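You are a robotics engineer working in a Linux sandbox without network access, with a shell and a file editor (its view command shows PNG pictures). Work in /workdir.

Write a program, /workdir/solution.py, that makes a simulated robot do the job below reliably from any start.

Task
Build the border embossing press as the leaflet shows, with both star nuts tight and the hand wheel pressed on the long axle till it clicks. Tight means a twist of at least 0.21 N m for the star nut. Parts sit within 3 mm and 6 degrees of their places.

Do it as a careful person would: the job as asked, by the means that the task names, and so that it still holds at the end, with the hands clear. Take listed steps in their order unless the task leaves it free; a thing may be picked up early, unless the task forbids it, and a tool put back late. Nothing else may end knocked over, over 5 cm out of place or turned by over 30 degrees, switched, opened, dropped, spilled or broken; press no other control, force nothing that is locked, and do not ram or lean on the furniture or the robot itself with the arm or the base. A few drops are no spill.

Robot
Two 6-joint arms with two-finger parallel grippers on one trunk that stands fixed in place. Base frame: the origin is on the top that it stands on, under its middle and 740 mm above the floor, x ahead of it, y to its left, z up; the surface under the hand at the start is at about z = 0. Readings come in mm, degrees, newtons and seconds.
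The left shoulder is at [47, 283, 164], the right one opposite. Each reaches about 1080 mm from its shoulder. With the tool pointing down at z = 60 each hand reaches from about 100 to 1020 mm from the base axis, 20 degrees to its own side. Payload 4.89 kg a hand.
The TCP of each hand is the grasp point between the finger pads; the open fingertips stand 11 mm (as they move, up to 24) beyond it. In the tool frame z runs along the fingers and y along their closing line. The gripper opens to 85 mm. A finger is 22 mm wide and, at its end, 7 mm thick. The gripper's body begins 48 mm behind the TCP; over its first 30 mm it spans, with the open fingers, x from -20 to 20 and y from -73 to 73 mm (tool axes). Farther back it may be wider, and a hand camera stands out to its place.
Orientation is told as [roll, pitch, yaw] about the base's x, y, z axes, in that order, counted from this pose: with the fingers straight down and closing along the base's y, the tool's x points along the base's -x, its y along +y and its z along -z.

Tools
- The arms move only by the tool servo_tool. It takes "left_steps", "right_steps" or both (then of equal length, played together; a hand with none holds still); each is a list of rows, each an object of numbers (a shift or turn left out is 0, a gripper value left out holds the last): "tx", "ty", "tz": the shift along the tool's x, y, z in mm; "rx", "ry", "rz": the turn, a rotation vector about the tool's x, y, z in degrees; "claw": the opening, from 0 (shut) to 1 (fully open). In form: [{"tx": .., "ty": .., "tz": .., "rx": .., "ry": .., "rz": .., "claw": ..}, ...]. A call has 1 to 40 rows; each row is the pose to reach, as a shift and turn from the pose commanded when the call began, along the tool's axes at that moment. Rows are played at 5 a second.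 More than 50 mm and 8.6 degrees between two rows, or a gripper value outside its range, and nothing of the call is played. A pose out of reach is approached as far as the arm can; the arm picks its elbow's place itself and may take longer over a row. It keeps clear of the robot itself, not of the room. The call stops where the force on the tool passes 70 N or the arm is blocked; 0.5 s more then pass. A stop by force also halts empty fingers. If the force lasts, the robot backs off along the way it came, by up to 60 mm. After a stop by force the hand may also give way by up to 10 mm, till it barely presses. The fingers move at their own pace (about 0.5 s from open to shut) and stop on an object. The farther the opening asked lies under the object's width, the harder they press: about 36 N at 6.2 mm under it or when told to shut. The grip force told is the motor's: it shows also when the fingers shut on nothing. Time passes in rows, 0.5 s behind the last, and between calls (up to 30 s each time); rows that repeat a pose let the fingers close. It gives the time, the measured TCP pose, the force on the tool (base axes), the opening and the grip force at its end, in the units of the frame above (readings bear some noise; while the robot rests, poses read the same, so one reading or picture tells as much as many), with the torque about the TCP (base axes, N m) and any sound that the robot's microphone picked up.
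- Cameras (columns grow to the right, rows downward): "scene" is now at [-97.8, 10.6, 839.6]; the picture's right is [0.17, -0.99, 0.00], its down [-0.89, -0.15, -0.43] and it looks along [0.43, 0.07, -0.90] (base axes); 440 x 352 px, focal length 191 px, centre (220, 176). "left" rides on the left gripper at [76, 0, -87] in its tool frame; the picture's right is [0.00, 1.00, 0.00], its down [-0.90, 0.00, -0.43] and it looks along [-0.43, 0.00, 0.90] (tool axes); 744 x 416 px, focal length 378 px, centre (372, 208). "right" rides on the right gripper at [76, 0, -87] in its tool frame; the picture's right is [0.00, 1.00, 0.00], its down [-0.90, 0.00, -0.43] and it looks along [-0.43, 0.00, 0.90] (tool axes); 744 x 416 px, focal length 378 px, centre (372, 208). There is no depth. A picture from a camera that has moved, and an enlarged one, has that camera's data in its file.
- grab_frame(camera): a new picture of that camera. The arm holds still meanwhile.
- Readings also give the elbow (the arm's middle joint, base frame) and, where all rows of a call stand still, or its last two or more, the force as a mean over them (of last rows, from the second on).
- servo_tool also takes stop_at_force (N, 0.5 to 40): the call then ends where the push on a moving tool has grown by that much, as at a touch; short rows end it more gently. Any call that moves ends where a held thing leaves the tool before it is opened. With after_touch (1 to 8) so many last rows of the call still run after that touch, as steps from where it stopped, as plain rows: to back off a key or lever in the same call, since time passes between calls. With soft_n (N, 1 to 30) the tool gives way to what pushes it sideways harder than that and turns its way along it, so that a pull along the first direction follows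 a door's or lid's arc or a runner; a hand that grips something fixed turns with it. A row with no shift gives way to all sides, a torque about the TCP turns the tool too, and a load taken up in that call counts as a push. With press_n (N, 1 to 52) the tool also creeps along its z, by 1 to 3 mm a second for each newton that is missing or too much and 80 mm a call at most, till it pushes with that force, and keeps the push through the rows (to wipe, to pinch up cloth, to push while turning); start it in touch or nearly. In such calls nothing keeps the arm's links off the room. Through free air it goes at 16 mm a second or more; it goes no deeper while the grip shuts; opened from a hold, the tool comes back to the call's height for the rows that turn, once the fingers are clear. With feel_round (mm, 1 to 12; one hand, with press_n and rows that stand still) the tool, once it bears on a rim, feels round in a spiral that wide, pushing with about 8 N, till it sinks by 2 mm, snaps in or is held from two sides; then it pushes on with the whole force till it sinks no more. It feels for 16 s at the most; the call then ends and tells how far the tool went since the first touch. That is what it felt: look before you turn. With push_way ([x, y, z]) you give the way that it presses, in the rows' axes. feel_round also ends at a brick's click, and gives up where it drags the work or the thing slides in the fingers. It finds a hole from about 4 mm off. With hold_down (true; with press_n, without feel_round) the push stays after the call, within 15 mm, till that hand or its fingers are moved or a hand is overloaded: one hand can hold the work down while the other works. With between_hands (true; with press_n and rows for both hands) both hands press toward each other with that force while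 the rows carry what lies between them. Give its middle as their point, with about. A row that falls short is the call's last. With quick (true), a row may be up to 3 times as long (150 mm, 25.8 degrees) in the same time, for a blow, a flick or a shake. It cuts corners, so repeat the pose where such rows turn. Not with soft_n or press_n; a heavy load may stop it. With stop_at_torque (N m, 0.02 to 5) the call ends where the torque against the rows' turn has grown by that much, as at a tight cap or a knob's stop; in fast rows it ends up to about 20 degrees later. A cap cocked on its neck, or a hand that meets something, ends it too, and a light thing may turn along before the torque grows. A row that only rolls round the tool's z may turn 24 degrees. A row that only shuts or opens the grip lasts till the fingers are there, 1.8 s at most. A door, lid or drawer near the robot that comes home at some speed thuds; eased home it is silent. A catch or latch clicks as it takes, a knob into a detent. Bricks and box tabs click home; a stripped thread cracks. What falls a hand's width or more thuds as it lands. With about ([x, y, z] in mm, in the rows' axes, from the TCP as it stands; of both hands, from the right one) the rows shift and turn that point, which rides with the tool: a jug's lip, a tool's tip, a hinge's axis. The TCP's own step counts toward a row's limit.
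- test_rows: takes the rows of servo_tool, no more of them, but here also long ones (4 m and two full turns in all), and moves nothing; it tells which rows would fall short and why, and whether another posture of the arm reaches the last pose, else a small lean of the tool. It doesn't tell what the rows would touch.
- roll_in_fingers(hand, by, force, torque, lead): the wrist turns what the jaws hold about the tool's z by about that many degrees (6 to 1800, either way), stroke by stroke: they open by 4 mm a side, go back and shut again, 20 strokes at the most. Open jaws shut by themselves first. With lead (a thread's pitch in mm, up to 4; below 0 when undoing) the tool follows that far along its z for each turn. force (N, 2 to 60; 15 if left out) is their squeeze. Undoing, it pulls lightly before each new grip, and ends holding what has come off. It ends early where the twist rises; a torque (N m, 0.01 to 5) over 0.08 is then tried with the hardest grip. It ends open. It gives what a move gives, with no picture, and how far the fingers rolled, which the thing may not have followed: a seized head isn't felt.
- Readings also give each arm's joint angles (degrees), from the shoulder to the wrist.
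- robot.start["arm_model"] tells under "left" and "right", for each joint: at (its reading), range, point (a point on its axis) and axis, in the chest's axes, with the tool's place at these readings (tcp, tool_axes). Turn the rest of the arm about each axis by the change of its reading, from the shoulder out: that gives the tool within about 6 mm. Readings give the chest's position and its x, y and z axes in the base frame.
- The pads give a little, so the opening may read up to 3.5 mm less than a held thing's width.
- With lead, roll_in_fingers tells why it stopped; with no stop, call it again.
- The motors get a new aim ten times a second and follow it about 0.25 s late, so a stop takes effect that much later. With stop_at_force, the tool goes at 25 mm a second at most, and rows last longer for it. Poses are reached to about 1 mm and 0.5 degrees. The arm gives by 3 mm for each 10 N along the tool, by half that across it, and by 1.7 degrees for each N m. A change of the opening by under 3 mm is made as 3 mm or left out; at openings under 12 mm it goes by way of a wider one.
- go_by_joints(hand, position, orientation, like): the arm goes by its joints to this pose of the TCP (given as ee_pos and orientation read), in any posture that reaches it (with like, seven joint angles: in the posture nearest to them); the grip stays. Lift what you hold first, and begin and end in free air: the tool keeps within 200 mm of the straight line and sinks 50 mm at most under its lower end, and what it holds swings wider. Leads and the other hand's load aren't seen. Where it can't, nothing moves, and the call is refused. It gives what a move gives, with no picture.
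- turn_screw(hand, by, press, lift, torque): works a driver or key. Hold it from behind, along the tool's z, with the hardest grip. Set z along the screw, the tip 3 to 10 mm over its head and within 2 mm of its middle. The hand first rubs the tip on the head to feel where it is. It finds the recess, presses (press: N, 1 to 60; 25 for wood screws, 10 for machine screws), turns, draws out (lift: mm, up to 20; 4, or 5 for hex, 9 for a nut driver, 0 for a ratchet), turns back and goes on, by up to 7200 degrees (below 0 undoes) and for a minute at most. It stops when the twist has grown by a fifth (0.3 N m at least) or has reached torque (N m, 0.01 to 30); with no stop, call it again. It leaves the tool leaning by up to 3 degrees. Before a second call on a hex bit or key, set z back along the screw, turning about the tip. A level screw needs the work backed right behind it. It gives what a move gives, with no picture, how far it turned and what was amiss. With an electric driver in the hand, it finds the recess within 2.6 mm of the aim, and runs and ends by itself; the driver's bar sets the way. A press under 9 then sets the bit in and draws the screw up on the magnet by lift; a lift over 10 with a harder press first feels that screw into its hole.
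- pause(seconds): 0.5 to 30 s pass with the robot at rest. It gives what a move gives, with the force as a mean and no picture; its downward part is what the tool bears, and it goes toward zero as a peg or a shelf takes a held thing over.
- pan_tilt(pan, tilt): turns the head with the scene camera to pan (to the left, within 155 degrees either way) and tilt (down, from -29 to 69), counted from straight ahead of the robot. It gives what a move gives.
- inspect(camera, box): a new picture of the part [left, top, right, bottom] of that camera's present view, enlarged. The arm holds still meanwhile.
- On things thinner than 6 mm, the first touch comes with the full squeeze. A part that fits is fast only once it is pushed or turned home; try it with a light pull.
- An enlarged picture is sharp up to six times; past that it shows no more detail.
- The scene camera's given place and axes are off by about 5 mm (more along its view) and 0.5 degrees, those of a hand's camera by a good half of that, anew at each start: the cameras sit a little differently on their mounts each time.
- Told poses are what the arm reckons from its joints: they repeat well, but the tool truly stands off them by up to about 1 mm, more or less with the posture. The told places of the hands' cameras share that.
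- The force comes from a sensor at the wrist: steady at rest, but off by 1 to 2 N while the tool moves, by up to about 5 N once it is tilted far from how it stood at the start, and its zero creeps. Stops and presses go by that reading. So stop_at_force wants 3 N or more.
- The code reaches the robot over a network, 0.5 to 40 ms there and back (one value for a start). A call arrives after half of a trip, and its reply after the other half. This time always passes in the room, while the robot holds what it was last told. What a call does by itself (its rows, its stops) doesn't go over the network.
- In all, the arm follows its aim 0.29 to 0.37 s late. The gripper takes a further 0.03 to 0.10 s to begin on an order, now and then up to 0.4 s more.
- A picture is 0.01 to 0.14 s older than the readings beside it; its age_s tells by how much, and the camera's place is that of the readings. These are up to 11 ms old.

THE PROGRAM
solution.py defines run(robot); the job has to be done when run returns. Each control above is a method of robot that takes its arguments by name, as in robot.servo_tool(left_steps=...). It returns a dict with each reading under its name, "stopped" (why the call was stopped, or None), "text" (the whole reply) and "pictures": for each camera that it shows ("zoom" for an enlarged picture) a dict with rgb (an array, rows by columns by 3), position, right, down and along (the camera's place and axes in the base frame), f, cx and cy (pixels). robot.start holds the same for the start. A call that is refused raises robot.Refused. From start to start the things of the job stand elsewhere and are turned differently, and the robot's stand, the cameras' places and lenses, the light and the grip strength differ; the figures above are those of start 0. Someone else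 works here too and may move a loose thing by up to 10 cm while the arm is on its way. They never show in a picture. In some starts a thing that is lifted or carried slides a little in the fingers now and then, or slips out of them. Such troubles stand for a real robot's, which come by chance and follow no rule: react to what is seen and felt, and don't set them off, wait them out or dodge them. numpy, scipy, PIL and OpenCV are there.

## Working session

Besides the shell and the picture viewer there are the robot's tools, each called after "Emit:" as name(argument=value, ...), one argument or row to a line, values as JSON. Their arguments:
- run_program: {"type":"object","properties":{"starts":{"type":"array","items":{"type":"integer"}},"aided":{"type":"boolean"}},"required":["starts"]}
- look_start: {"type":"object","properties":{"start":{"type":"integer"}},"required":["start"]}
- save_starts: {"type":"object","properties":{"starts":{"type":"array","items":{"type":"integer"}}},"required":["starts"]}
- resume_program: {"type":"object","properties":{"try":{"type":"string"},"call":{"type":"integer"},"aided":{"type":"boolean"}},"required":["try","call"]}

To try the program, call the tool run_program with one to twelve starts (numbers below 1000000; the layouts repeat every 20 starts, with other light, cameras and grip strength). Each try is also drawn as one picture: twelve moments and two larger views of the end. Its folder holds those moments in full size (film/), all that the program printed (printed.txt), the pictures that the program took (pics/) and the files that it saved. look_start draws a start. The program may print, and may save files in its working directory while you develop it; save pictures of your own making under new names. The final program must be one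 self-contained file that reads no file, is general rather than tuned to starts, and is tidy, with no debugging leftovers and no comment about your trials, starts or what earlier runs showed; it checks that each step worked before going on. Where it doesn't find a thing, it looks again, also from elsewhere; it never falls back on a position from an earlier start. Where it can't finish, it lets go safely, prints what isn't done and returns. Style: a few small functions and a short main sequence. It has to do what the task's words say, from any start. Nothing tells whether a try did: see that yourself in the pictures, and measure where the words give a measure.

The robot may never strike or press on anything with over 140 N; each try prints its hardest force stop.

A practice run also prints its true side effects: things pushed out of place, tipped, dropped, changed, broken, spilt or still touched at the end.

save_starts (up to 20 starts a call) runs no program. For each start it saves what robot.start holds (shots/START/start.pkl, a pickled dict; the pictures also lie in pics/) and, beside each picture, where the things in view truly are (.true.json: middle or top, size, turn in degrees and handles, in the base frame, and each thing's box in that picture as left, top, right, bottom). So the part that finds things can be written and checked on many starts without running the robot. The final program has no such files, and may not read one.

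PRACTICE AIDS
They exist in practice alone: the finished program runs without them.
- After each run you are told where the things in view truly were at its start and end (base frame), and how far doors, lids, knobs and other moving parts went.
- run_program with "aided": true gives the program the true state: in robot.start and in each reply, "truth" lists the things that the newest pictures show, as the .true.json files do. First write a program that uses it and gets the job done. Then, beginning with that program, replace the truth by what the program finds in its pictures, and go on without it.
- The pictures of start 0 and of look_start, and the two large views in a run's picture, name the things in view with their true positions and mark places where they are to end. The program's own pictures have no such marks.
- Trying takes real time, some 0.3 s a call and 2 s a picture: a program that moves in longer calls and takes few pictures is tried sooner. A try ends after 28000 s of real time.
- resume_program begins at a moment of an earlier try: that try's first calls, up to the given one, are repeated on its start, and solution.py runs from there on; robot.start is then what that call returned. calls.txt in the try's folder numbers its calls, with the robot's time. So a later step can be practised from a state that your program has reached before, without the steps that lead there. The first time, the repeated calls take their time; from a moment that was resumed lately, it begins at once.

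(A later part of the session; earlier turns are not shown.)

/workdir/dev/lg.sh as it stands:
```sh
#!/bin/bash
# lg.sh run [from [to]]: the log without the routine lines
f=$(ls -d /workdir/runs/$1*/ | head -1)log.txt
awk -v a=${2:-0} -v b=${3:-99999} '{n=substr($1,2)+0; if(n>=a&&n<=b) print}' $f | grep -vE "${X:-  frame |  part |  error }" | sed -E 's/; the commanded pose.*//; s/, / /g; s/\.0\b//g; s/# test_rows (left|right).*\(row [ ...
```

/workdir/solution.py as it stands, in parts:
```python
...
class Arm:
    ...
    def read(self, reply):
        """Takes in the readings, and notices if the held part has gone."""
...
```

Emit:
run_program(
  starts=[127,130,131,132,133,134,135,136,137,138,139],
)

```text
start 127: the program ran to its end; ended at 1519 s after 680 calls; force stops 0; side effects: none; picture: runs/044_start127/film.png
truly, at the start (base frame, mm): brass block middle [290.0, 335.0, 17.0], turned -93.0 degrees; white block middle [219.0, 82.0, 24.0], turned 46.0 degrees; black block middle [271.0, 532.0, 22.0], turned 24.0 degrees; black block middle [188.0, -229.0, 13.0], turned 34.0 degrees; rubber roller middle [440.0, 406.0, 24.0], turned 180.0 degrees; pattern roller middle [370.0, 415.0, 24.0], turned -180.0 degrees; top plate middle [440.0, -25.0, 21.0], turned -90.0 degrees; feed tray middle [417.0, -182.0, 34.0], turned 95.0 degrees; feed tray middle [543.0, 521.0, 21.0], turned -79.0 degrees; hand wheel middle [251.0, -144.0, 32.0], turned -141.0 degrees; star nut middle [377.0, 87.0, 17.0], turned -157.0 degrees; press leaflet middle [619.0, 154.0, 133.0], turned -89.0 degrees; napkin middle [381.0, 761.0, 27.0], its own corners [[279.0, 867.0, 45.0], [317.0, 730.0, 0.0], [472.0, 665.0, 8.0], [531.0, 746.0, 15.0]], 23%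 lying open; press frame middle [355.0, 200.0, 70.0], turned -90.0 degrees; blue project board middle [335.0, 200.0, 9.0], turned -90.0 degrees; teal ribbon reel middle [670.0, -300.0, 10.0], turned 90.0 degrees
truly, at the end (base frame, mm): brass block middle [354.0, 254.0, 47.0], turned 90.0 degrees; white block middle [355.0, 147.0, 70.0], turned -90.0 degrees; white block middle [354.0, 254.0, 70.0], turned 90.0 degrees; black block middle [355.0, 254.0, 98.0], turned -90.0 degrees; black block middle [355.0, 147.0, 98.0], turned -90.0 degrees; rubber roller middle [355.0, 193.0, 55.0], turned 180.0 degrees; pattern roller middle [355.0, 201.0, 85.0], turned -180.0 degrees; top plate middle [354.0, 200.0, 116.0], turned -90.0 degrees; feed tray middle [304.0, 201.0, 52.0], turned 90.0 degrees; feed tray middle [405.0, 201.0, 52.0], turned -90.0 degrees; hand wheel middle [355.0, 124.0, 55.0], turned 0.0 degrees; star nut middle [374.0, 254.0, 128.0], turned -109.0 degrees; star nut middle [335.0, 148.0, 128.0], turned 154.0 degrees; gold ribbon reel middle [646.0, -404.0, 30.0], turned 90.0 degrees; napkin middle [381.0, 761.0, 27.0], its own corners [[279.0, 867.0, 45.0], [317.0, 730.0, 0.0], [472.0, 665.0, 8.0], [531.0, 746.0, 15.0]], 23% lying open; pink ribbon reel middle [650.0, -400.0, 10.0], turned 90.0 degrees
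The press is built.

start 130: the program ran to its end; ended at 1504 s after 657 calls; force stops 0; side effects: none; picture: runs/044_start130/film.png
truly, at the start (base frame, mm): brass block middle [299.0, 355.0, 17.0], turned -126.0 degrees; brass block middle [488.0, -222.0, 17.0], turned 11.0 degrees; white block middle [233.0, -9.0, 24.0], turned 119.0 degrees; black block middle [181.0, -73.0, 22.0], turned 6.0 degrees; rubber roller middle [440.0, 356.0, 24.0], turned 180.0 degrees; pattern roller middle [370.0, 365.0, 24.0], turned -180.0 degrees; top plate middle [440.0, -75.0, 21.0], turned -90.0 degrees; feed tray middle [292.0, -128.0, 34.0], turned -163.0 degrees; feed tray middle [413.0, 538.0, 34.0], turned -75.0 degrees; hand wheel middle [251.0, -194.0, 32.0], turned -141.0 degrees; star nut middle [477.0, 109.0, 17.0], turned -65.0 degrees; star nut middle [377.0, -200.0, 17.0], turned 60.0 degrees; press leaflet middle [621.0, 204.0, 133.0], turned -88.0 degrees; press frame middle [355.0, 150.0, 70.0], turned -90.0 degrees; blue project board middle [335.0, 150.0, 9.0], turned -90.0 degrees; napkin middle [381.0, 711.0, 27.0], its own corners [[279.0, 817.0, 45.0], [317.0, 680.0, 0.0], [472.0, 615.0, 8.0], [531.0, 696.0, 15.0]], 23% lying open
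truly, at the end (base frame, mm): brass block middle [355.0, 204.0, 47.0], turned 90.0 degrees; white block middle [354.0, 204.0, 70.0], turned -90.0 degrees; white block middle [355.0, 97.0, 70.0], turned 90.0 degrees; black block middle [355.0, 97.0, 98.0], turned 91.0 degrees; rubber roller middle [354.0, 142.0, 55.0], turned 0.0 degrees; pattern roller middle [355.0, 150.0, 85.0], turned -180.0 degrees; top plate middle [355.0, 150.0, 116.0], turned -90.0 degrees; feed tray middle [404.0, 150.0, 52.0], turned -90.0 degrees; feed tray middle [305.0, 150.0, 52.0], turned -90.0 degrees; hand wheel middle [355.0, 73.0, 55.0], turned 0.0 degrees; star nut middle [374.0, 203.0, 128.0], turned -65.0 degrees; star nut middle [335.0, 97.0, 128.0], turned 60.0 degrees; napkin middle [381.0, 711.0, 27.0], its own corners [[279.0, 817.0, 45.0], [317.0, 680.0, 0.0], [472.0, 615.0, 8.0], [531.0, 696.0, 15.0]], 23% lying open; gold ribbon reel middle [646.0, -454.0, 30.0], turned 90.0 degrees; pink ribbon reel middle [650.0, -450.0, 10.0], turned 90.0 degrees; press leaflet middle [621.0, 204.0, 133.0], turned -88.0 degrees
The press is built.

start 131: the program ran to its end; ended at 1434 s after 657 calls; force stops 0; side effects: none; picture: runs/044_start131/film.png
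truly, at the start (base frame, mm): brass block middle [480.0, 429.0, 17.0], turned 163.0 degrees; brass block middle [340.0, -35.0, 17.0], turned -87.0 degrees; white block middle [336.0, 248.0, 24.0], turned 25.0 degrees; white block middle [268.0, -41.0, 24.0], turned 50.0 degrees; black block middle [279.0, 328.0, 22.0], turned 81.0 degrees; black block middle [176.0, -315.0, 13.0], turned -69.0 degrees; rubber roller middle [490.0, 306.0, 24.0], turned 180.0 degrees; pattern roller middle [420.0, 315.0, 24.0], turned -180.0 degrees; top plate middle [490.0, -125.0, 21.0], turned -90.0 degrees; feed tray middle [537.0, -270.0, 34.0], turned -95.0 degrees; feed tray middle [423.0, 545.0, 24.0], turned 97.0 degrees; hand wheel middle [301.0, -244.0, 32.0], turned -141.0 degrees; star nut middle [407.0, -90.0, 17.0], turned -90.0 degrees; star nut middle [357.0, -104.0, 17.0], turned -109.0 degrees; press leaflet middle [677.0, 139.0, 133.0], turned -90.0 degrees; press frame middle [405.0, 100.0, 70.0], turned -90.0 degrees
truly, at the end (base frame, mm): brass block middle [405.0, 47.0, 47.0], turned 90.0 degrees; brass block middle [405.0, 154.0, 47.0], turned -90.0 degrees; white block middle [404.0, 154.0, 70.0], turned 90.0 degrees; white block middle [405.0, 47.0, 70.0], turned 90.0 degrees; black block middle [405.0, 153.0, 98.0], turned 90.0 degrees; black block middle [405.0, 47.0, 98.0], turned -91.0 degrees; rubber roller middle [405.0, 93.0, 55.0], turned -180.0 degrees; pattern roller middle [405.0, 100.0, 85.0], turned -180.0 degrees; top plate middle [404.0, 100.0, 116.0], turned -90.0 degrees; feed tray middle [454.0, 100.0, 52.0], turned -90.0 degrees; feed tray middle [355.0, 100.0, 52.0], turned -90.0 degrees; hand wheel middle [405.0, 24.0, 55.0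], turned 180.0 degrees; star nut middle [424.0, 153.0, 128.0], turned -88.0 degrees; star nut middle [385.0, 47.0, 128.0], turned -116.0 degrees; napkin middle [431.0, 661.0, 27.0], its own corners [[331.0, 769.0, 43.0], [367.0, 629.0, 0.0], [522.0, 565.0, 8.0], [581.0, 646.0, 15.0]], 23% lying open; gold ribbon reel middle [696.0, -504.0, 30.0], turned 90.0 degrees
The press is built.

start 132: the program ran to its end; ended at 1369 s after 626 calls; force stops 0; side effects: none; picture: runs/044_start132/film.png
truly, at the start (base frame, mm): brass block middle [340.0, 185.0, 17.0], turned -93.0 degrees; brass block middle [554.0, -285.0, 16.0], turned 136.0 degrees; white block middle [332.0, 393.0, 24.0], turned 117.0 degrees; white block middle [248.0, -122.0, 24.0], turned -67.0 degrees; black block middle [263.0, 280.0, 22.0], turned 39.0 degrees; black block middle [285.0, -204.0, 22.0], turned 151.0 degrees; rubber roller middle [490.0, 256.0, 24.0], turned 180.0 degrees; pattern roller middle [420.0, 265.0, 24.0], turned -180.0 degrees; top plate middle [490.0, -175.0, 21.0], turned -90.0 degrees; feed tray middle [460.0, -338.0, 34.0], turned -74.0 degrees; feed tray middle [412.0, 429.0, 34.0], turned -90.0 degrees; hand wheel middle [301.0, -294.0, 32.0], turned -141.0 degrees; press frame middle [405.0, 50.0, 70.0], turned -90.0 degrees; press leaflet middle [678.0, 13.0, 133.0], turned -90.0 degrees; blue project board middle [385.0, 50.0, 9.0], turned -90.0 degrees; teal ribbon reel middle [720.0, -450.0, 10.0], turned 90.0 degrees
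truly, at the end (base frame, mm): brass block middle [405.0, 104.0, 47.0], turned -90.0 degrees; white block middle [405.0, -3.0, 70.0], turned 90.0 degrees; black block middle [405.0, 103.0, 98.0], turned 90.0 degrees; black block middle [405.0, -3.0, 98.0], turned 90.0 degrees; rubber roller middle [404.0, 42.0, 55.0], turned 0.0 degrees; pattern roller middle [405.0, 49.0, 85.0], turned -180.0 degrees; top plate middle [405.0, 50.0, 116.0], turned -90.0 degrees; feed tray middle [355.0, 50.0, 52.0], turned -90.0 degrees; feed tray middle [454.0, 50.0, 52.0], turned -90.0 degrees; hand wheel middle [404.0, -27.0, 55.0], turned 0.0 degrees; star nut middle [425.0, 103.0, 128.0], turned -143.0 degrees; star nut middle [385.0, -3.0, 128.0], turned -97.0 degrees; napkin middle [431.0, 611.0, 27.0], its own corners [[329.0, 717.0, 45.0], [367.0, 580.0, 0.0], [522.0, 515.0, 8.0], [581.0, 596.0, 15.0]], 23% lying open; gold ribbon reel middle [696.0, -554.0, 30.0], turned 90.0 degrees; pink ribbon reel middle [700.0, -550.0, 10.0], turned 90.0 degrees
The press is built.

start 133: the program ran to its end; ended at 1624 s after 710 calls; force stops 0; side effects: none; picture: runs/044_start133/film.png
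truly, at the start (base frame, mm): brass block middle [412.0, 223.0, 17.0], turned 80.0 degrees; brass block middle [404.0, -336.0, 17.0], turned 105.0 degrees; white block middle [288.0, 19.0, 24.0], turned -166.0 degrees; white block middle [232.0, -255.0, 24.0], turned -174.0 degrees; black block middle [250.0, 128.0, 22.0], turned 144.0 degrees; rubber roller middle [490.0, 106.0, 24.0], turned 180.0 degrees; pattern roller middle [420.0, 115.0, 24.0], turned -180.0 degrees; top plate middle [490.0, -325.0, 21.0], turned -90.0 degrees; feed tray middle [375.0, -537.0, 24.0], turned -95.0 degrees; feed tray middle [537.0, 247.0, 34.0], turned -166.0 degrees; star nut middle [546.0, -267.0, 17.0], turned 92.0 degrees; star nut middle [527.0, -462.0, 17.0], turned -112.0 degrees; press leaflet middle [678.0, -120.0, 133.0], turned -88.0 degrees; press frame middle [405.0, -100.0, 70.0], turned -90.0 degrees; blue project board middle [385.0, -100.0, 9.0], turned -90.0 degrees
truly, at the end (base frame, mm): brass block middle [405.0, -153.0, 47.0], turned 90.0 degrees; brass block middle [405.0, -46.0, 47.0], turned 90.0 degrees; white block middle [405.0, -46.0, 70.0], turned 90.0 degrees; white block middle [405.0, -153.0, 70.0], turned -89.0 degrees; black block middle [405.0, -46.0, 98.0], turned 90.0 degrees; rubber roller middle [405.0, -108.0, 55.0], turned -180.0 degrees; pattern roller middle [405.0, -100.0, 85.0], turned 0.0 degrees; top plate middle [405.0, -99.0, 116.0], turned 90.0 degrees; feed tray middle [355.0, -99.0, 52.0], turned 90.0 degrees; feed tray middle [454.0, -100.0, 52.0], turned -90.0 degrees; hand wheel middle [406.0, -177.0, 55.0], turned 0.0 degrees; star nut middle [425.0, -47.0, 128.0], turned 113.0 degrees; star nut middle [385.0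, -153.0, 128.0], turned -112.0 degrees; napkin middle [431.0, 461.0, 27.0], its own corners [[329.0, 567.0, 45.0], [367.0, 430.0, 0.0], [522.0, 366.0, 8.0], [581.0, 447.0, 15.0]], 23% lying open; patterned paper pad middle [665.0, 540.0, 5.0], turned -83.0 degrees
Hitch: the brass block has moved.
Hitch: the brass block was not where it had been.
The press is built.

start 134: the program ran to its end; ended at 1514 s after 676 calls; force stops 0; side effects: none; picture: runs/044_start134/film.png
truly, at the start (base frame, mm): brass block middle [350.0, -31.0, 17.0], turned -142.0 degrees; brass block middle [563.0, -153.0, 13.0], turned -128.0 degrees; white block middle [201.0, 259.0, 15.0], turned 155.0 degrees; white block middle [255.0, -47.0, 24.0], turned -134.0 degrees; black block middle [219.0, -345.0, 13.0], turned 105.0 degrees; rubber roller middle [490.0, 306.0, 24.0], turned 180.0 degrees; pattern roller middle [420.0, 315.0, 24.0], turned -180.0 degrees; top plate middle [490.0, -125.0, 21.0], turned -90.0 degrees; feed tray middle [449.0, -287.0, 34.0], turned -17.0 degrees; hand wheel middle [301.0, -244.0, 32.0], turned -141.0 degrees; star nut middle [361.0, -187.0, 17.0], turned -121.0 degrees; press leaflet middle [683.0, 96.0, 133.0], turned -90.0 degrees; teal ribbon reel middle [720.0, -400.0, 10.0], turned 90.0 degrees; gold ribbon reel middle [696.0, -504.0, 30.0], turned 90.0 degrees; pink ribbon reel middle [700.0, -500.0, 10.0], turned 90.0 degrees; press frame middle [405.0, 100.0, 70.0], turned -90.0 degrees
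truly, at the end (base frame, mm): brass block middle [404.0, 154.0, 47.0], turned -90.0 degrees; white block middle [404.0, 154.0, 70.0], turned -90.0 degrees; white block middle [405.0, 48.0, 70.0], turned -90.0 degrees; black block middle [405.0, 154.0, 98.0], turned 90.0 degrees; black block middle [404.0, 48.0, 98.0], turned -90.0 degrees; rubber roller middle [404.0, 93.0, 55.0], turned 0.0 degrees; pattern roller middle [404.0, 101.0, 85.0], turned 0.0 degrees; top plate middle [405.0, 101.0, 116.0], turned -90.0 degrees; feed tray middle [454.0, 101.0, 52.0], turned -90.0 degrees; feed tray middle [354.0, 101.0, 52.0], turned 90.0 degrees; hand wheel middle [404.0, 24.0, 55.0], turned 179.0 degrees; star nut middle [424.0, 154.0, 128.0], turned -136.0 degrees; star nut middle [385.0, 48.0, 128.0], turned -142.0 degrees; napkin middle [431.0, 661.0, 27.0], its own corners [[329.0, 768.0, 44.0], [366.0, 628.0, 0.0], [523.0, 565.0, 6.0], [581.0, 646.0, 15.0]], 23% lying open; gold ribbon reel middle [696.0, -504.0, 30.0], turned 90.0 degrees; pink ribbon reel middle [700.0, -500.0, 10.0], turned 90.0 degrees
The press is built.

start 135: the program ran to its end; ended at 1699 s after 769 calls; force stops 0; side effects: none; picture: runs/044_start135/film.png
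truly, at the start (base frame, mm): brass block middle [563.0, 393.0, 12.0], turned -11.0 degrees; white block middle [338.0, 437.0, 24.0], turned -161.0 degrees; white block middle [208.0, -75.0, 20.0], turned -51.0 degrees; black block middle [246.0, 310.0, 22.0], turned -66.0 degrees; black block middle [283.0, -127.0, 22.0], turned 8.0 degrees; rubber roller middle [490.0, 306.0, 24.0], turned 180.0 degrees; pattern roller middle [420.0, 315.0, 24.0], turned -180.0 degrees; top plate middle [490.0, -125.0, 21.0], turned -90.0 degrees; feed tray middle [481.0, -345.0, 24.0], turned -84.0 degrees; feed tray middle [487.0, 450.0, 34.0], turned -176.0 degrees; hand wheel middle [301.0, -244.0, 32.0], turned -141.0 degrees; star nut middle [567.0, -159.0, 13.0], turned -90.0 degrees; press leaflet middle [673.0, 95.0, 133.0], turned -91.0 degrees; press frame middle [405.0, 100.0, 70.0], turned -90.0 degrees; teal ribbon reel middle [720.0, -400.0, 10.0], turned 90.0 degrees; napkin middle [431.0, 661.0, 27.0], its own corners [[329.0, 767.0, 45.0], [367.0, 630.0, 0.0], [522.0, 565.0, 8.0], [581.0, 646.0, 15.0]], 23% lying open
truly, at the end (base frame, mm): brass block middle [405.0, 154.0, 47.0], turned 90.0 degrees; white block middle [404.0, 154.0, 70.0], turned 90.0 degrees; white block middle [404.0, 47.0, 70.0], turned -90.0 degrees; black block middle [404.0, 154.0, 98.0], turned -90.0 degrees; black block middle [404.0, 47.0, 98.0], turned -90.0 degrees; rubber roller middle [404.0, 93.0, 55.0], turned 0.0 degrees; pattern roller middle [404.0, 100.0, 85.0], turned 0.0 degrees; top plate middle [404.0, 100.0, 116.0], turned -90.0 degrees; feed tray middle [354.0, 100.0, 52.0], turned 90.0 degrees; feed tray middle [455.0, 100.0, 52.0], turned 90.0 degrees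; hand wheel middle [404.0, 24.0, 55.0], turned -180.0 degrees; star nut middle [424.0, 153.0, 128.0], turned -86.0 degrees; star nut middle [385.0, 47.0, 128.0], turned -41.0 degrees; napkin middle [431.0, 661.0, 27.0], its own corners [[329.0, 767.0, 45.0], [367.0, 630.0, 0.0], [522.0, 565.0, 8.0], [581.0, 646.0, 15.0]], 23% lying open; gold ribbon reel middle [696.0, -504.0, 30.0], turned 90.0 degrees; pink ribbon reel middle [700.0, -500.0, 10.0], turned 90.0 degrees
Hitch: the brass block has slipped.
Hitch: the fingers missed the brass block.
Hitch: the brass block was not where it had been.
The press is built.

start 136: the program ran to its end; ended at 1388 s after 633 calls; force stops 0; side effects: none; picture: runs/044_start136/film.png
truly, at the start (base frame, mm): brass block middle [501.0, 369.0, 17.0], turned 26.0 degrees; white block middle [208.0, 207.0, 20.0], turned -121.0 degrees; white block middle [281.0, -124.0, 24.0], turned -23.0 degrees; black block middle [294.0, 339.0, 22.0], turned -172.0 degrees; black block middle [289.0, -201.0, 22.0], turned 37.0 degrees; rubber roller middle [490.0, 256.0, 24.0], turned 180.0 degrees; pattern roller middle [420.0, 265.0, 24.0], turned -180.0 degrees; top plate middle [490.0, -175.0, 21.0], turned -90.0 degrees; feed tray middle [525.0, -328.0, 34.0], turned -44.0 degrees; feed tray middle [545.0, 481.0, 21.0], turned -47.0 degrees; hand wheel middle [301.0, -294.0, 32.0], turned -141.0 degrees; press leaflet middle [675.0, 18.0, 133.0], turned -89.0 degrees; press frame middle [405.0, 50.0, 70.0], turned -90.0 degrees; blue project board middle [385.0, 50.0, 9.0], turned -90.0 degrees
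truly, at the end (base frame, mm): brass block middle [405.0, 104.0, 47.0], turned 90.0 degrees; white block middle [404.0, 104.0, 70.0], turned -90.0 degrees; white block middle [405.0, -3.0, 70.0], turned -90.0 degrees; black block middle [405.0, 104.0, 98.0], turned 90.0 degrees; black block middle [405.0, -3.0, 98.0], turned 90.0 degrees; rubber roller middle [405.0, 43.0, 55.0], turned 0.0 degrees; pattern roller middle [405.0, 51.0, 85.0], turned -180.0 degrees; top plate middle [405.0, 51.0, 116.0], turned -90.0 degrees; feed tray middle [454.0, 50.0, 52.0], turned -90.0 degrees; feed tray middle [355.0, 50.0, 52.0], turned -90.0 degrees; hand wheel middle [405.0, -26.0, 55.0], turned 180.0 degrees; star nut middle [424.0, 104.0, 128.0], turned 101.0 degrees; star nut middle [385.0, -3.0, 128.0], turned 115.0 degrees; napkin middle [430.0, 611.0, 27.0], its own corners [[330.0, 718.0, 44.0], [367.0, 580.0, 0.0], [520.0, 516.0, 8.0], [581.0, 596.0, 15.0]], 23% lying open; gold ribbon reel middle [696.0, -554.0, 30.0], turned 90.0 degrees; pink ribbon reel middle [700.0, -550.0, 10.0], turned 90.0 degrees
The press is built.

start 137: the program ran to its end; ended at 1618 s after 709 calls; force stops 0; side effects: none; picture: runs/044_start137/film.png
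truly, at the start (base frame, mm): brass block middle [340.0, 185.0, 17.0], turned -93.0 degrees; brass block middle [483.0, -283.0, 17.0], turned 130.0 degrees; white block middle [288.0, 160.0, 24.0], turned -167.0 degrees; white block middle [197.0, -139.0, 11.0], turned 153.0 degrees; black block middle [241.0, 291.0, 22.0], turned 31.0 degrees; rubber roller middle [490.0, 256.0, 24.0], turned 180.0 degrees; pattern roller middle [420.0, 265.0, 24.0], turned -180.0 degrees; top plate middle [490.0, -175.0, 21.0], turned -90.0 degrees; feed tray middle [546.0, -306.0, 34.0], turned -3.0 degrees; feed tray middle [461.0, 485.0, 24.0], turned 93.0 degrees; hand wheel middle [301.0, -294.0, 32.0], turned -141.0 degrees; press leaflet middle [672.0, -13.0, 133.0], turned -93.0 degrees; teal ribbon reel middle [720.0, -450.0, 10.0], turned 90.0 degrees; gold ribbon reel middle [696.0, -554.0, 30.0], turned 90.0 degrees; pink ribbon reel middle [700.0, -550.0, 10.0], turned 90.0 degrees; press frame middle [405.0, 50.0, 70.0], turned -90.0 degrees
truly, at the end (base frame, mm): brass block middle [405.0, 104.0, 47.0], turned -90.0 degrees; white block middle [405.0, 104.0, 70.0], turned -90.0 degrees; white block middle [405.0, -3.0, 70.0], turned 90.0 degrees; black block middle [405.0, 104.0, 98.0], turned 90.0 degrees; black block middle [405.0, -3.0, 98.0], turned 90.0 degrees; rubber roller middle [404.0, 43.0, 55.0], turned 0.0 degrees; pattern roller middle [404.0, 50.0, 85.0], turned 0.0 degrees; top plate middle [405.0, 50.0, 116.0], turned -90.0 degrees; feed tray middle [454.0, 50.0, 52.0], turned -90.0 degrees; feed tray middle [355.0, 50.0, 52.0], turned -90.0 degrees; hand wheel middle [404.0, -26.0, 55.0], turned 1.0 degrees; star nut middle [425.0,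 103.0, 128.0], turned -171.0 degrees; star nut middle [385.0, -3.0, 128.0], turned -172.0 degrees; napkin middle [430.0, 611.0, 27.0], its own corners [[328.0, 717.0, 45.0], [367.0, 580.0, 0.0], [522.0, 516.0, 8.0], [581.0, 597.0, 15.0]], 23% lying open; gold ribbon reel middle [696.0, -554.0, 30.0], turned 90.0 degrees; pink ribbon reel middle [700.0, -550.0, 10.0], turned 90.0 degrees
Hitch: the brass block has slipped.
The press is built.

start 138: the program ran to its end; ended at 1462 s after 680 calls; force stops 0; side effects: none; picture: runs/044_start138/film.png
truly, at the start (base frame, mm): white block middle [285.0, 211.0, 24.0], turned -100.0 degrees; white block middle [330.0, -217.0, 24.0], turned 69.0 degrees; black block middle [313.0, 344.0, 22.0], turned 168.0 degrees; black block middle [236.0, -179.0, 22.0], turned 154.0 degrees; rubber roller middle [490.0, 256.0, 24.0], turned 180.0 degrees; pattern roller middle [420.0, 265.0, 24.0], turned -180.0 degrees; top plate middle [490.0, -175.0, 21.0], turned -90.0 degrees; feed tray middle [473.0, -333.0, 34.0], turned 178.0 degrees; feed tray middle [447.0, 492.0, 21.0], turned 26.0 degrees; hand wheel middle [301.0, -294.0, 32.0], turned -141.0 degrees; press leaflet middle [680.0, -40.0, 133.0], turned -90.0 degrees; teal ribbon reel middle [720.0, -450.0, 10.0], turned 90.0 degrees; press frame middle [405.0, 50.0, 70.0], turned -90.0 degrees; napkin middle [431.0, 611.0, 27.0], its own corners [[329.0, 717.0, 45.0], [367.0, 580.0, 0.0], [522.0, 515.0, 8.0], [581.0, 596.0, 15.0]], 23% lying open; gold ribbon reel middle [696.0, -554.0, 30.0], turned 90.0 degrees; pink ribbon reel middle [700.0, -550.0, 10.0], turned 90.0 degrees
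truly, at the end (base frame, mm): brass block middle [405.0, 104.0, 47.0], turned -90.0 degrees; brass block middle [405.0, -3.0, 47.0], turned -90.0 degrees; white block middle [405.0, 104.0, 70.0], turned -90.0 degrees; white block middle [405.0, -3.0, 70.0], turned 91.0 degrees; black block middle [404.0, 104.0, 98.0], turned 90.0 degrees; black block middle [405.0, -3.0, 98.0], turned 90.0 degrees; rubber roller middle [405.0, 43.0, 55.0], turned 0.0 degrees; pattern roller middle [405.0, 51.0, 85.0], turned -180.0 degrees; top plate middle [405.0, 51.0, 116.0], turned -90.0 degrees; feed tray middle [454.0, 51.0, 52.0], turned -90.0 degrees; feed tray middle [354.0, 50.0, 52.0], turned -90.0 degrees; hand wheel middle [405.0, -26.0, 55.0], turned 0.0 degrees; star nut middle [424.0, 104.0, 128.0], turned 171.0 degrees; star nut middle [385.0, -3.0, 128.0], turned 10.0 degrees; napkin middle [430.0, 610.0, 27.0], its own corners [[329.0, 717.0, 44.0], [367.0, 580.0, 0.0], [520.0, 517.0, 5.0], [581.0, 596.0, 15.0]], 23% lying open; gold ribbon reel middle [696.0, -554.0, 30.0], turned 90.0 degrees
Hitch: the fingers missed the white block.
Hitch: the white block was not where it had been.
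The press is built.

start 139: the program ran to its end; ended at 1467 s after 665 calls; force stops 0; side effects: none; picture: runs/044_start139/film.png
truly, at the start (base frame, mm): brass block middle [348.0, 298.0, 17.0], turned -13.0 degrees; white block middle [256.0, 258.0, 24.0], turned -12.0 degrees; white block middle [280.0, -11.0, 24.0], turned 119.0 degrees; black block middle [305.0, 329.0, 22.0], turned 26.0 degrees; black block middle [283.0, -354.0, 13.0], turned -121.0 degrees; rubber roller middle [490.0, 306.0, 24.0], turned 180.0 degrees; pattern roller middle [420.0, 315.0, 24.0], turned -180.0 degrees; top plate middle [490.0, -125.0, 21.0], turned -90.0 degrees; feed tray middle [501.0, -268.0, 34.0], turned -3.0 degrees; hand wheel middle [301.0, -244.0, 32.0], turned -141.0 degrees; press leaflet middle [673.0, 126.0, 133.0], turned -87.0 degrees; press frame middle [405.0, 100.0, 70.0], turned -90.0 degrees; blue project board middle [385.0, 100.0, 9.0], turned -90.0 degrees; napkin middle [431.0, 661.0, 27.0], its own corners [[329.0, 767.0, 45.0], [367.0, 630.0, 0.0], [522.0, 565.0, 8.0], [581.0, 646.0, 15.0]], 23% lying open; patterned paper pad middle [665.0, 740.0, 5.0], turned -83.0 degrees; teal ribbon reel middle [720.0, -400.0, 10.0], turned 90.0 degrees
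truly, at the end (base frame, mm): brass block middle [405.0, 154.0, 47.0], turned -90.0 degrees; white block middle [404.0, 154.0, 70.0], turned -90.0 degrees; white block middle [405.0, 47.0, 70.0], turned 90.0 degrees; black block middle [404.0, 154.0, 98.0], turned -90.0 degrees; black block middle [405.0, 47.0, 98.0], turned -90.0 degrees; rubber roller middle [404.0, 92.0, 55.0], turned 0.0 degrees; pattern roller middle [405.0, 100.0, 85.0], turned -180.0 degrees; top plate middle [405.0, 99.0, 116.0], turned -90.0 degrees; feed tray middle [455.0, 100.0, 52.0], turned -90.0 degrees; feed tray middle [355.0, 100.0, 52.0], turned 90.0 degrees; hand wheel middle [405.0, 23.0, 55.0], turned 1.0 degrees; star nut middle [424.0, 153.0, 128.0], turned 98.0 degrees; star nut middle [385.0, 47.0, 128.0], turned -59.0 degrees; napkin middle [431.0, 661.0, 27.0], its own corners [[329.0, 767.0, 45.0], [367.0, 630.0, 0.0], [522.0, 565.0, 8.0], [581.0, 646.0, 15.0]], 23% lying open; gold ribbon reel middle [696.0, -504.0, 30.0], turned 90.0 degrees; pink ribbon reel middle [700.0, -500.0, 10.0], turned 90.0 degrees
The press is built.
```

```bash
cd /workdir; grep -H "mount" runs/044*/log.txt | sed -E 's/runs.044_start//; s/.log.txt//; s/mount //; s/ 6 \[.*\] frame//' | paste - - | cut -c1-200; grep -H "released\|Traceback" runs/044*/log.txt | cut -c1-200; for s in 135 138; do n=$(grep -m1 "fingers missed" runs/044_start$s/log.txt | sed -E 's/^\[([0-9]+).*/\1/'); echo "== $s"; W=200 dev/lg.sh 044_start$s $((n-14)) $((n+22)) | grep -v TRACE; done
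```

```text
127:[36] left [355.1, 200.0, 9.7, 0.1, 0.0, -0.2]	127:[56] right [356.3, 201.0, 9.4, 0.2, -0.1, -0.3]
130:[36] left [355.3, 149.0, 9.5, -0.0, -0.1, -0.2]	130:[56] right [354.9, 149.9, 9.3, 0.0, -0.0, 0.1]
131:[36] left [405.4, 100.7, 9.9, 0.1, -0.1, -0.1]	131:[56] right [405.8, 101.5, 9.4, 0.2, -0.1, 0.1]
132:[36] left [404.3, 50.0, 9.3, 0.0, 0.1, -0.0]	132:[56] right [405.2, 50.0, 9.1, 0.1, 0.0, -0.1]
133:[36] left [405.0, -99.1, 9.0, 0.1, 0.0, -0.1]	133:[56] right [404.8, -100.2, 9.3, -0.0, 0.0, 0.0]
134:[36] left [405.3, 100.4, 9.9, 0.1, -0.0, -0.2]	134:[56] right [405.3, 100.5, 9.1, 0.1, -0.0, 0.1]
135:[36] left [405.3, 100.5, 10.0, 0.1, 0.0, -0.1]	135:[56] right [404.8, 100.7, 8.9, 0.1, 0.0, 0.1]
136:[36] left [403.7, 51.5, 9.6, 0.2, 0.2, -0.1]	136:[56] right [404.7, 51.0, 9.2, 0.1, 0.1, -0.1]
137:[36] left [405.9, 50.3, 9.9, 0.0, -0.1, -0.2]	137:[56] right [405.7, 50.7, 8.9, 0.0, -0.1, 0.1]
138:[36] left [404.2, 50.2, 9.4, 0.1, 0.1, -0.2]	138:[56] right [404.5, 49.8, 9.1, -0.0, 0.1, 0.0]
139:[36] left [405.2, 99.4, 10.0, -0.1, -0.1, -0.0]	139:[56] right [405.4, 99.1, 9.0, -0.1, -0.1, 0.2]
== 135
[200] examined hand wheel 1 0 0
[200] examined brass block 2 0.91 [0.9 -0.3 -1.8]
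[203] hover right 21 [4 0 19.3] [0 0 -37] 37 [-0.1 -0 -0 -0.2 0.1 -0] 0.96
[205] down [-0.4 -0.2 -0.4 -0.1 -0 0] [0.6 -0.7 0.3] None
[207] shut 0 [0.7 -0.9 0.6]
[209] PRINT Hitch: the fingers missed the brass block.
[215] examined hand wheel 1 0 0
[215] examined brass block 2 0 0
[215] missing ['brass block']
[224] found brass block 0.84 [455.6 -228.6 16.8] [0 -5 140]
[224] PRINT Hitch: the brass block was not where it had been.
[230] examined top plate 0 0 0
[230] examined brass block 2 0.9 [-0.2 -0.5 -0.1]
== 138
[206] examined white block 2 0.94 [0.6 0 -1.6]
[209] hover left 21 [0 0 19.3] [0 0 -10] 37 [0.3 0.2 0.4 -0.3 0.1 -0.1] 0.98
[211] down [0.6 -0.4 1.2 0.2 0.1 -0] [-0.4 0.2 -0.3] None
[213] shut 0 [-0.6 0.1 -0.7]
[215] PRINT Hitch: the fingers missed the white block.
[221] examined white block 2 0 0
[221] missing ['white block']
[230] found white block 0.81 [261.6 155.4 25.6] [-0 1 30]
[230] PRINT Hitch: the white block was not where it had been.
```

```bash
cd /workdir && cat dev/build.sh && dev/build.sh final && wc -l solution.py && awk 'length>120' solution.py | wc -l && grep -n "note(\|keep(\|dump(\|# dev\|dbg" solution.py | head; python -c "import ast;ast.parse(open('solution.py').read())"; ls runs | tail -5
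```

```text
#!/bin/bash
# build.sh [state.pkl]: dev build (optionally resuming); build.sh final: strips the dev lines
cd /workdir
if [ "$1" = final ]; then cat src/*.py | grep -vE '^\s*(note|keep|dump)\(|# dev$' | sed 's/builder.bench or builder.attempt/builder.attempt/' > solution.py
else cat src/*.py dev/dbg.py > solution.py; [ -n "$1" ] && echo "RESUME='/workdir/$1'" >> solution.py; fi
python3 -m py_compile solution.py && wc -l solution.py
2071 solution.py
2071 solution.py
0
044_start135
044_start136
044_start137
044_start138
044_start139
```

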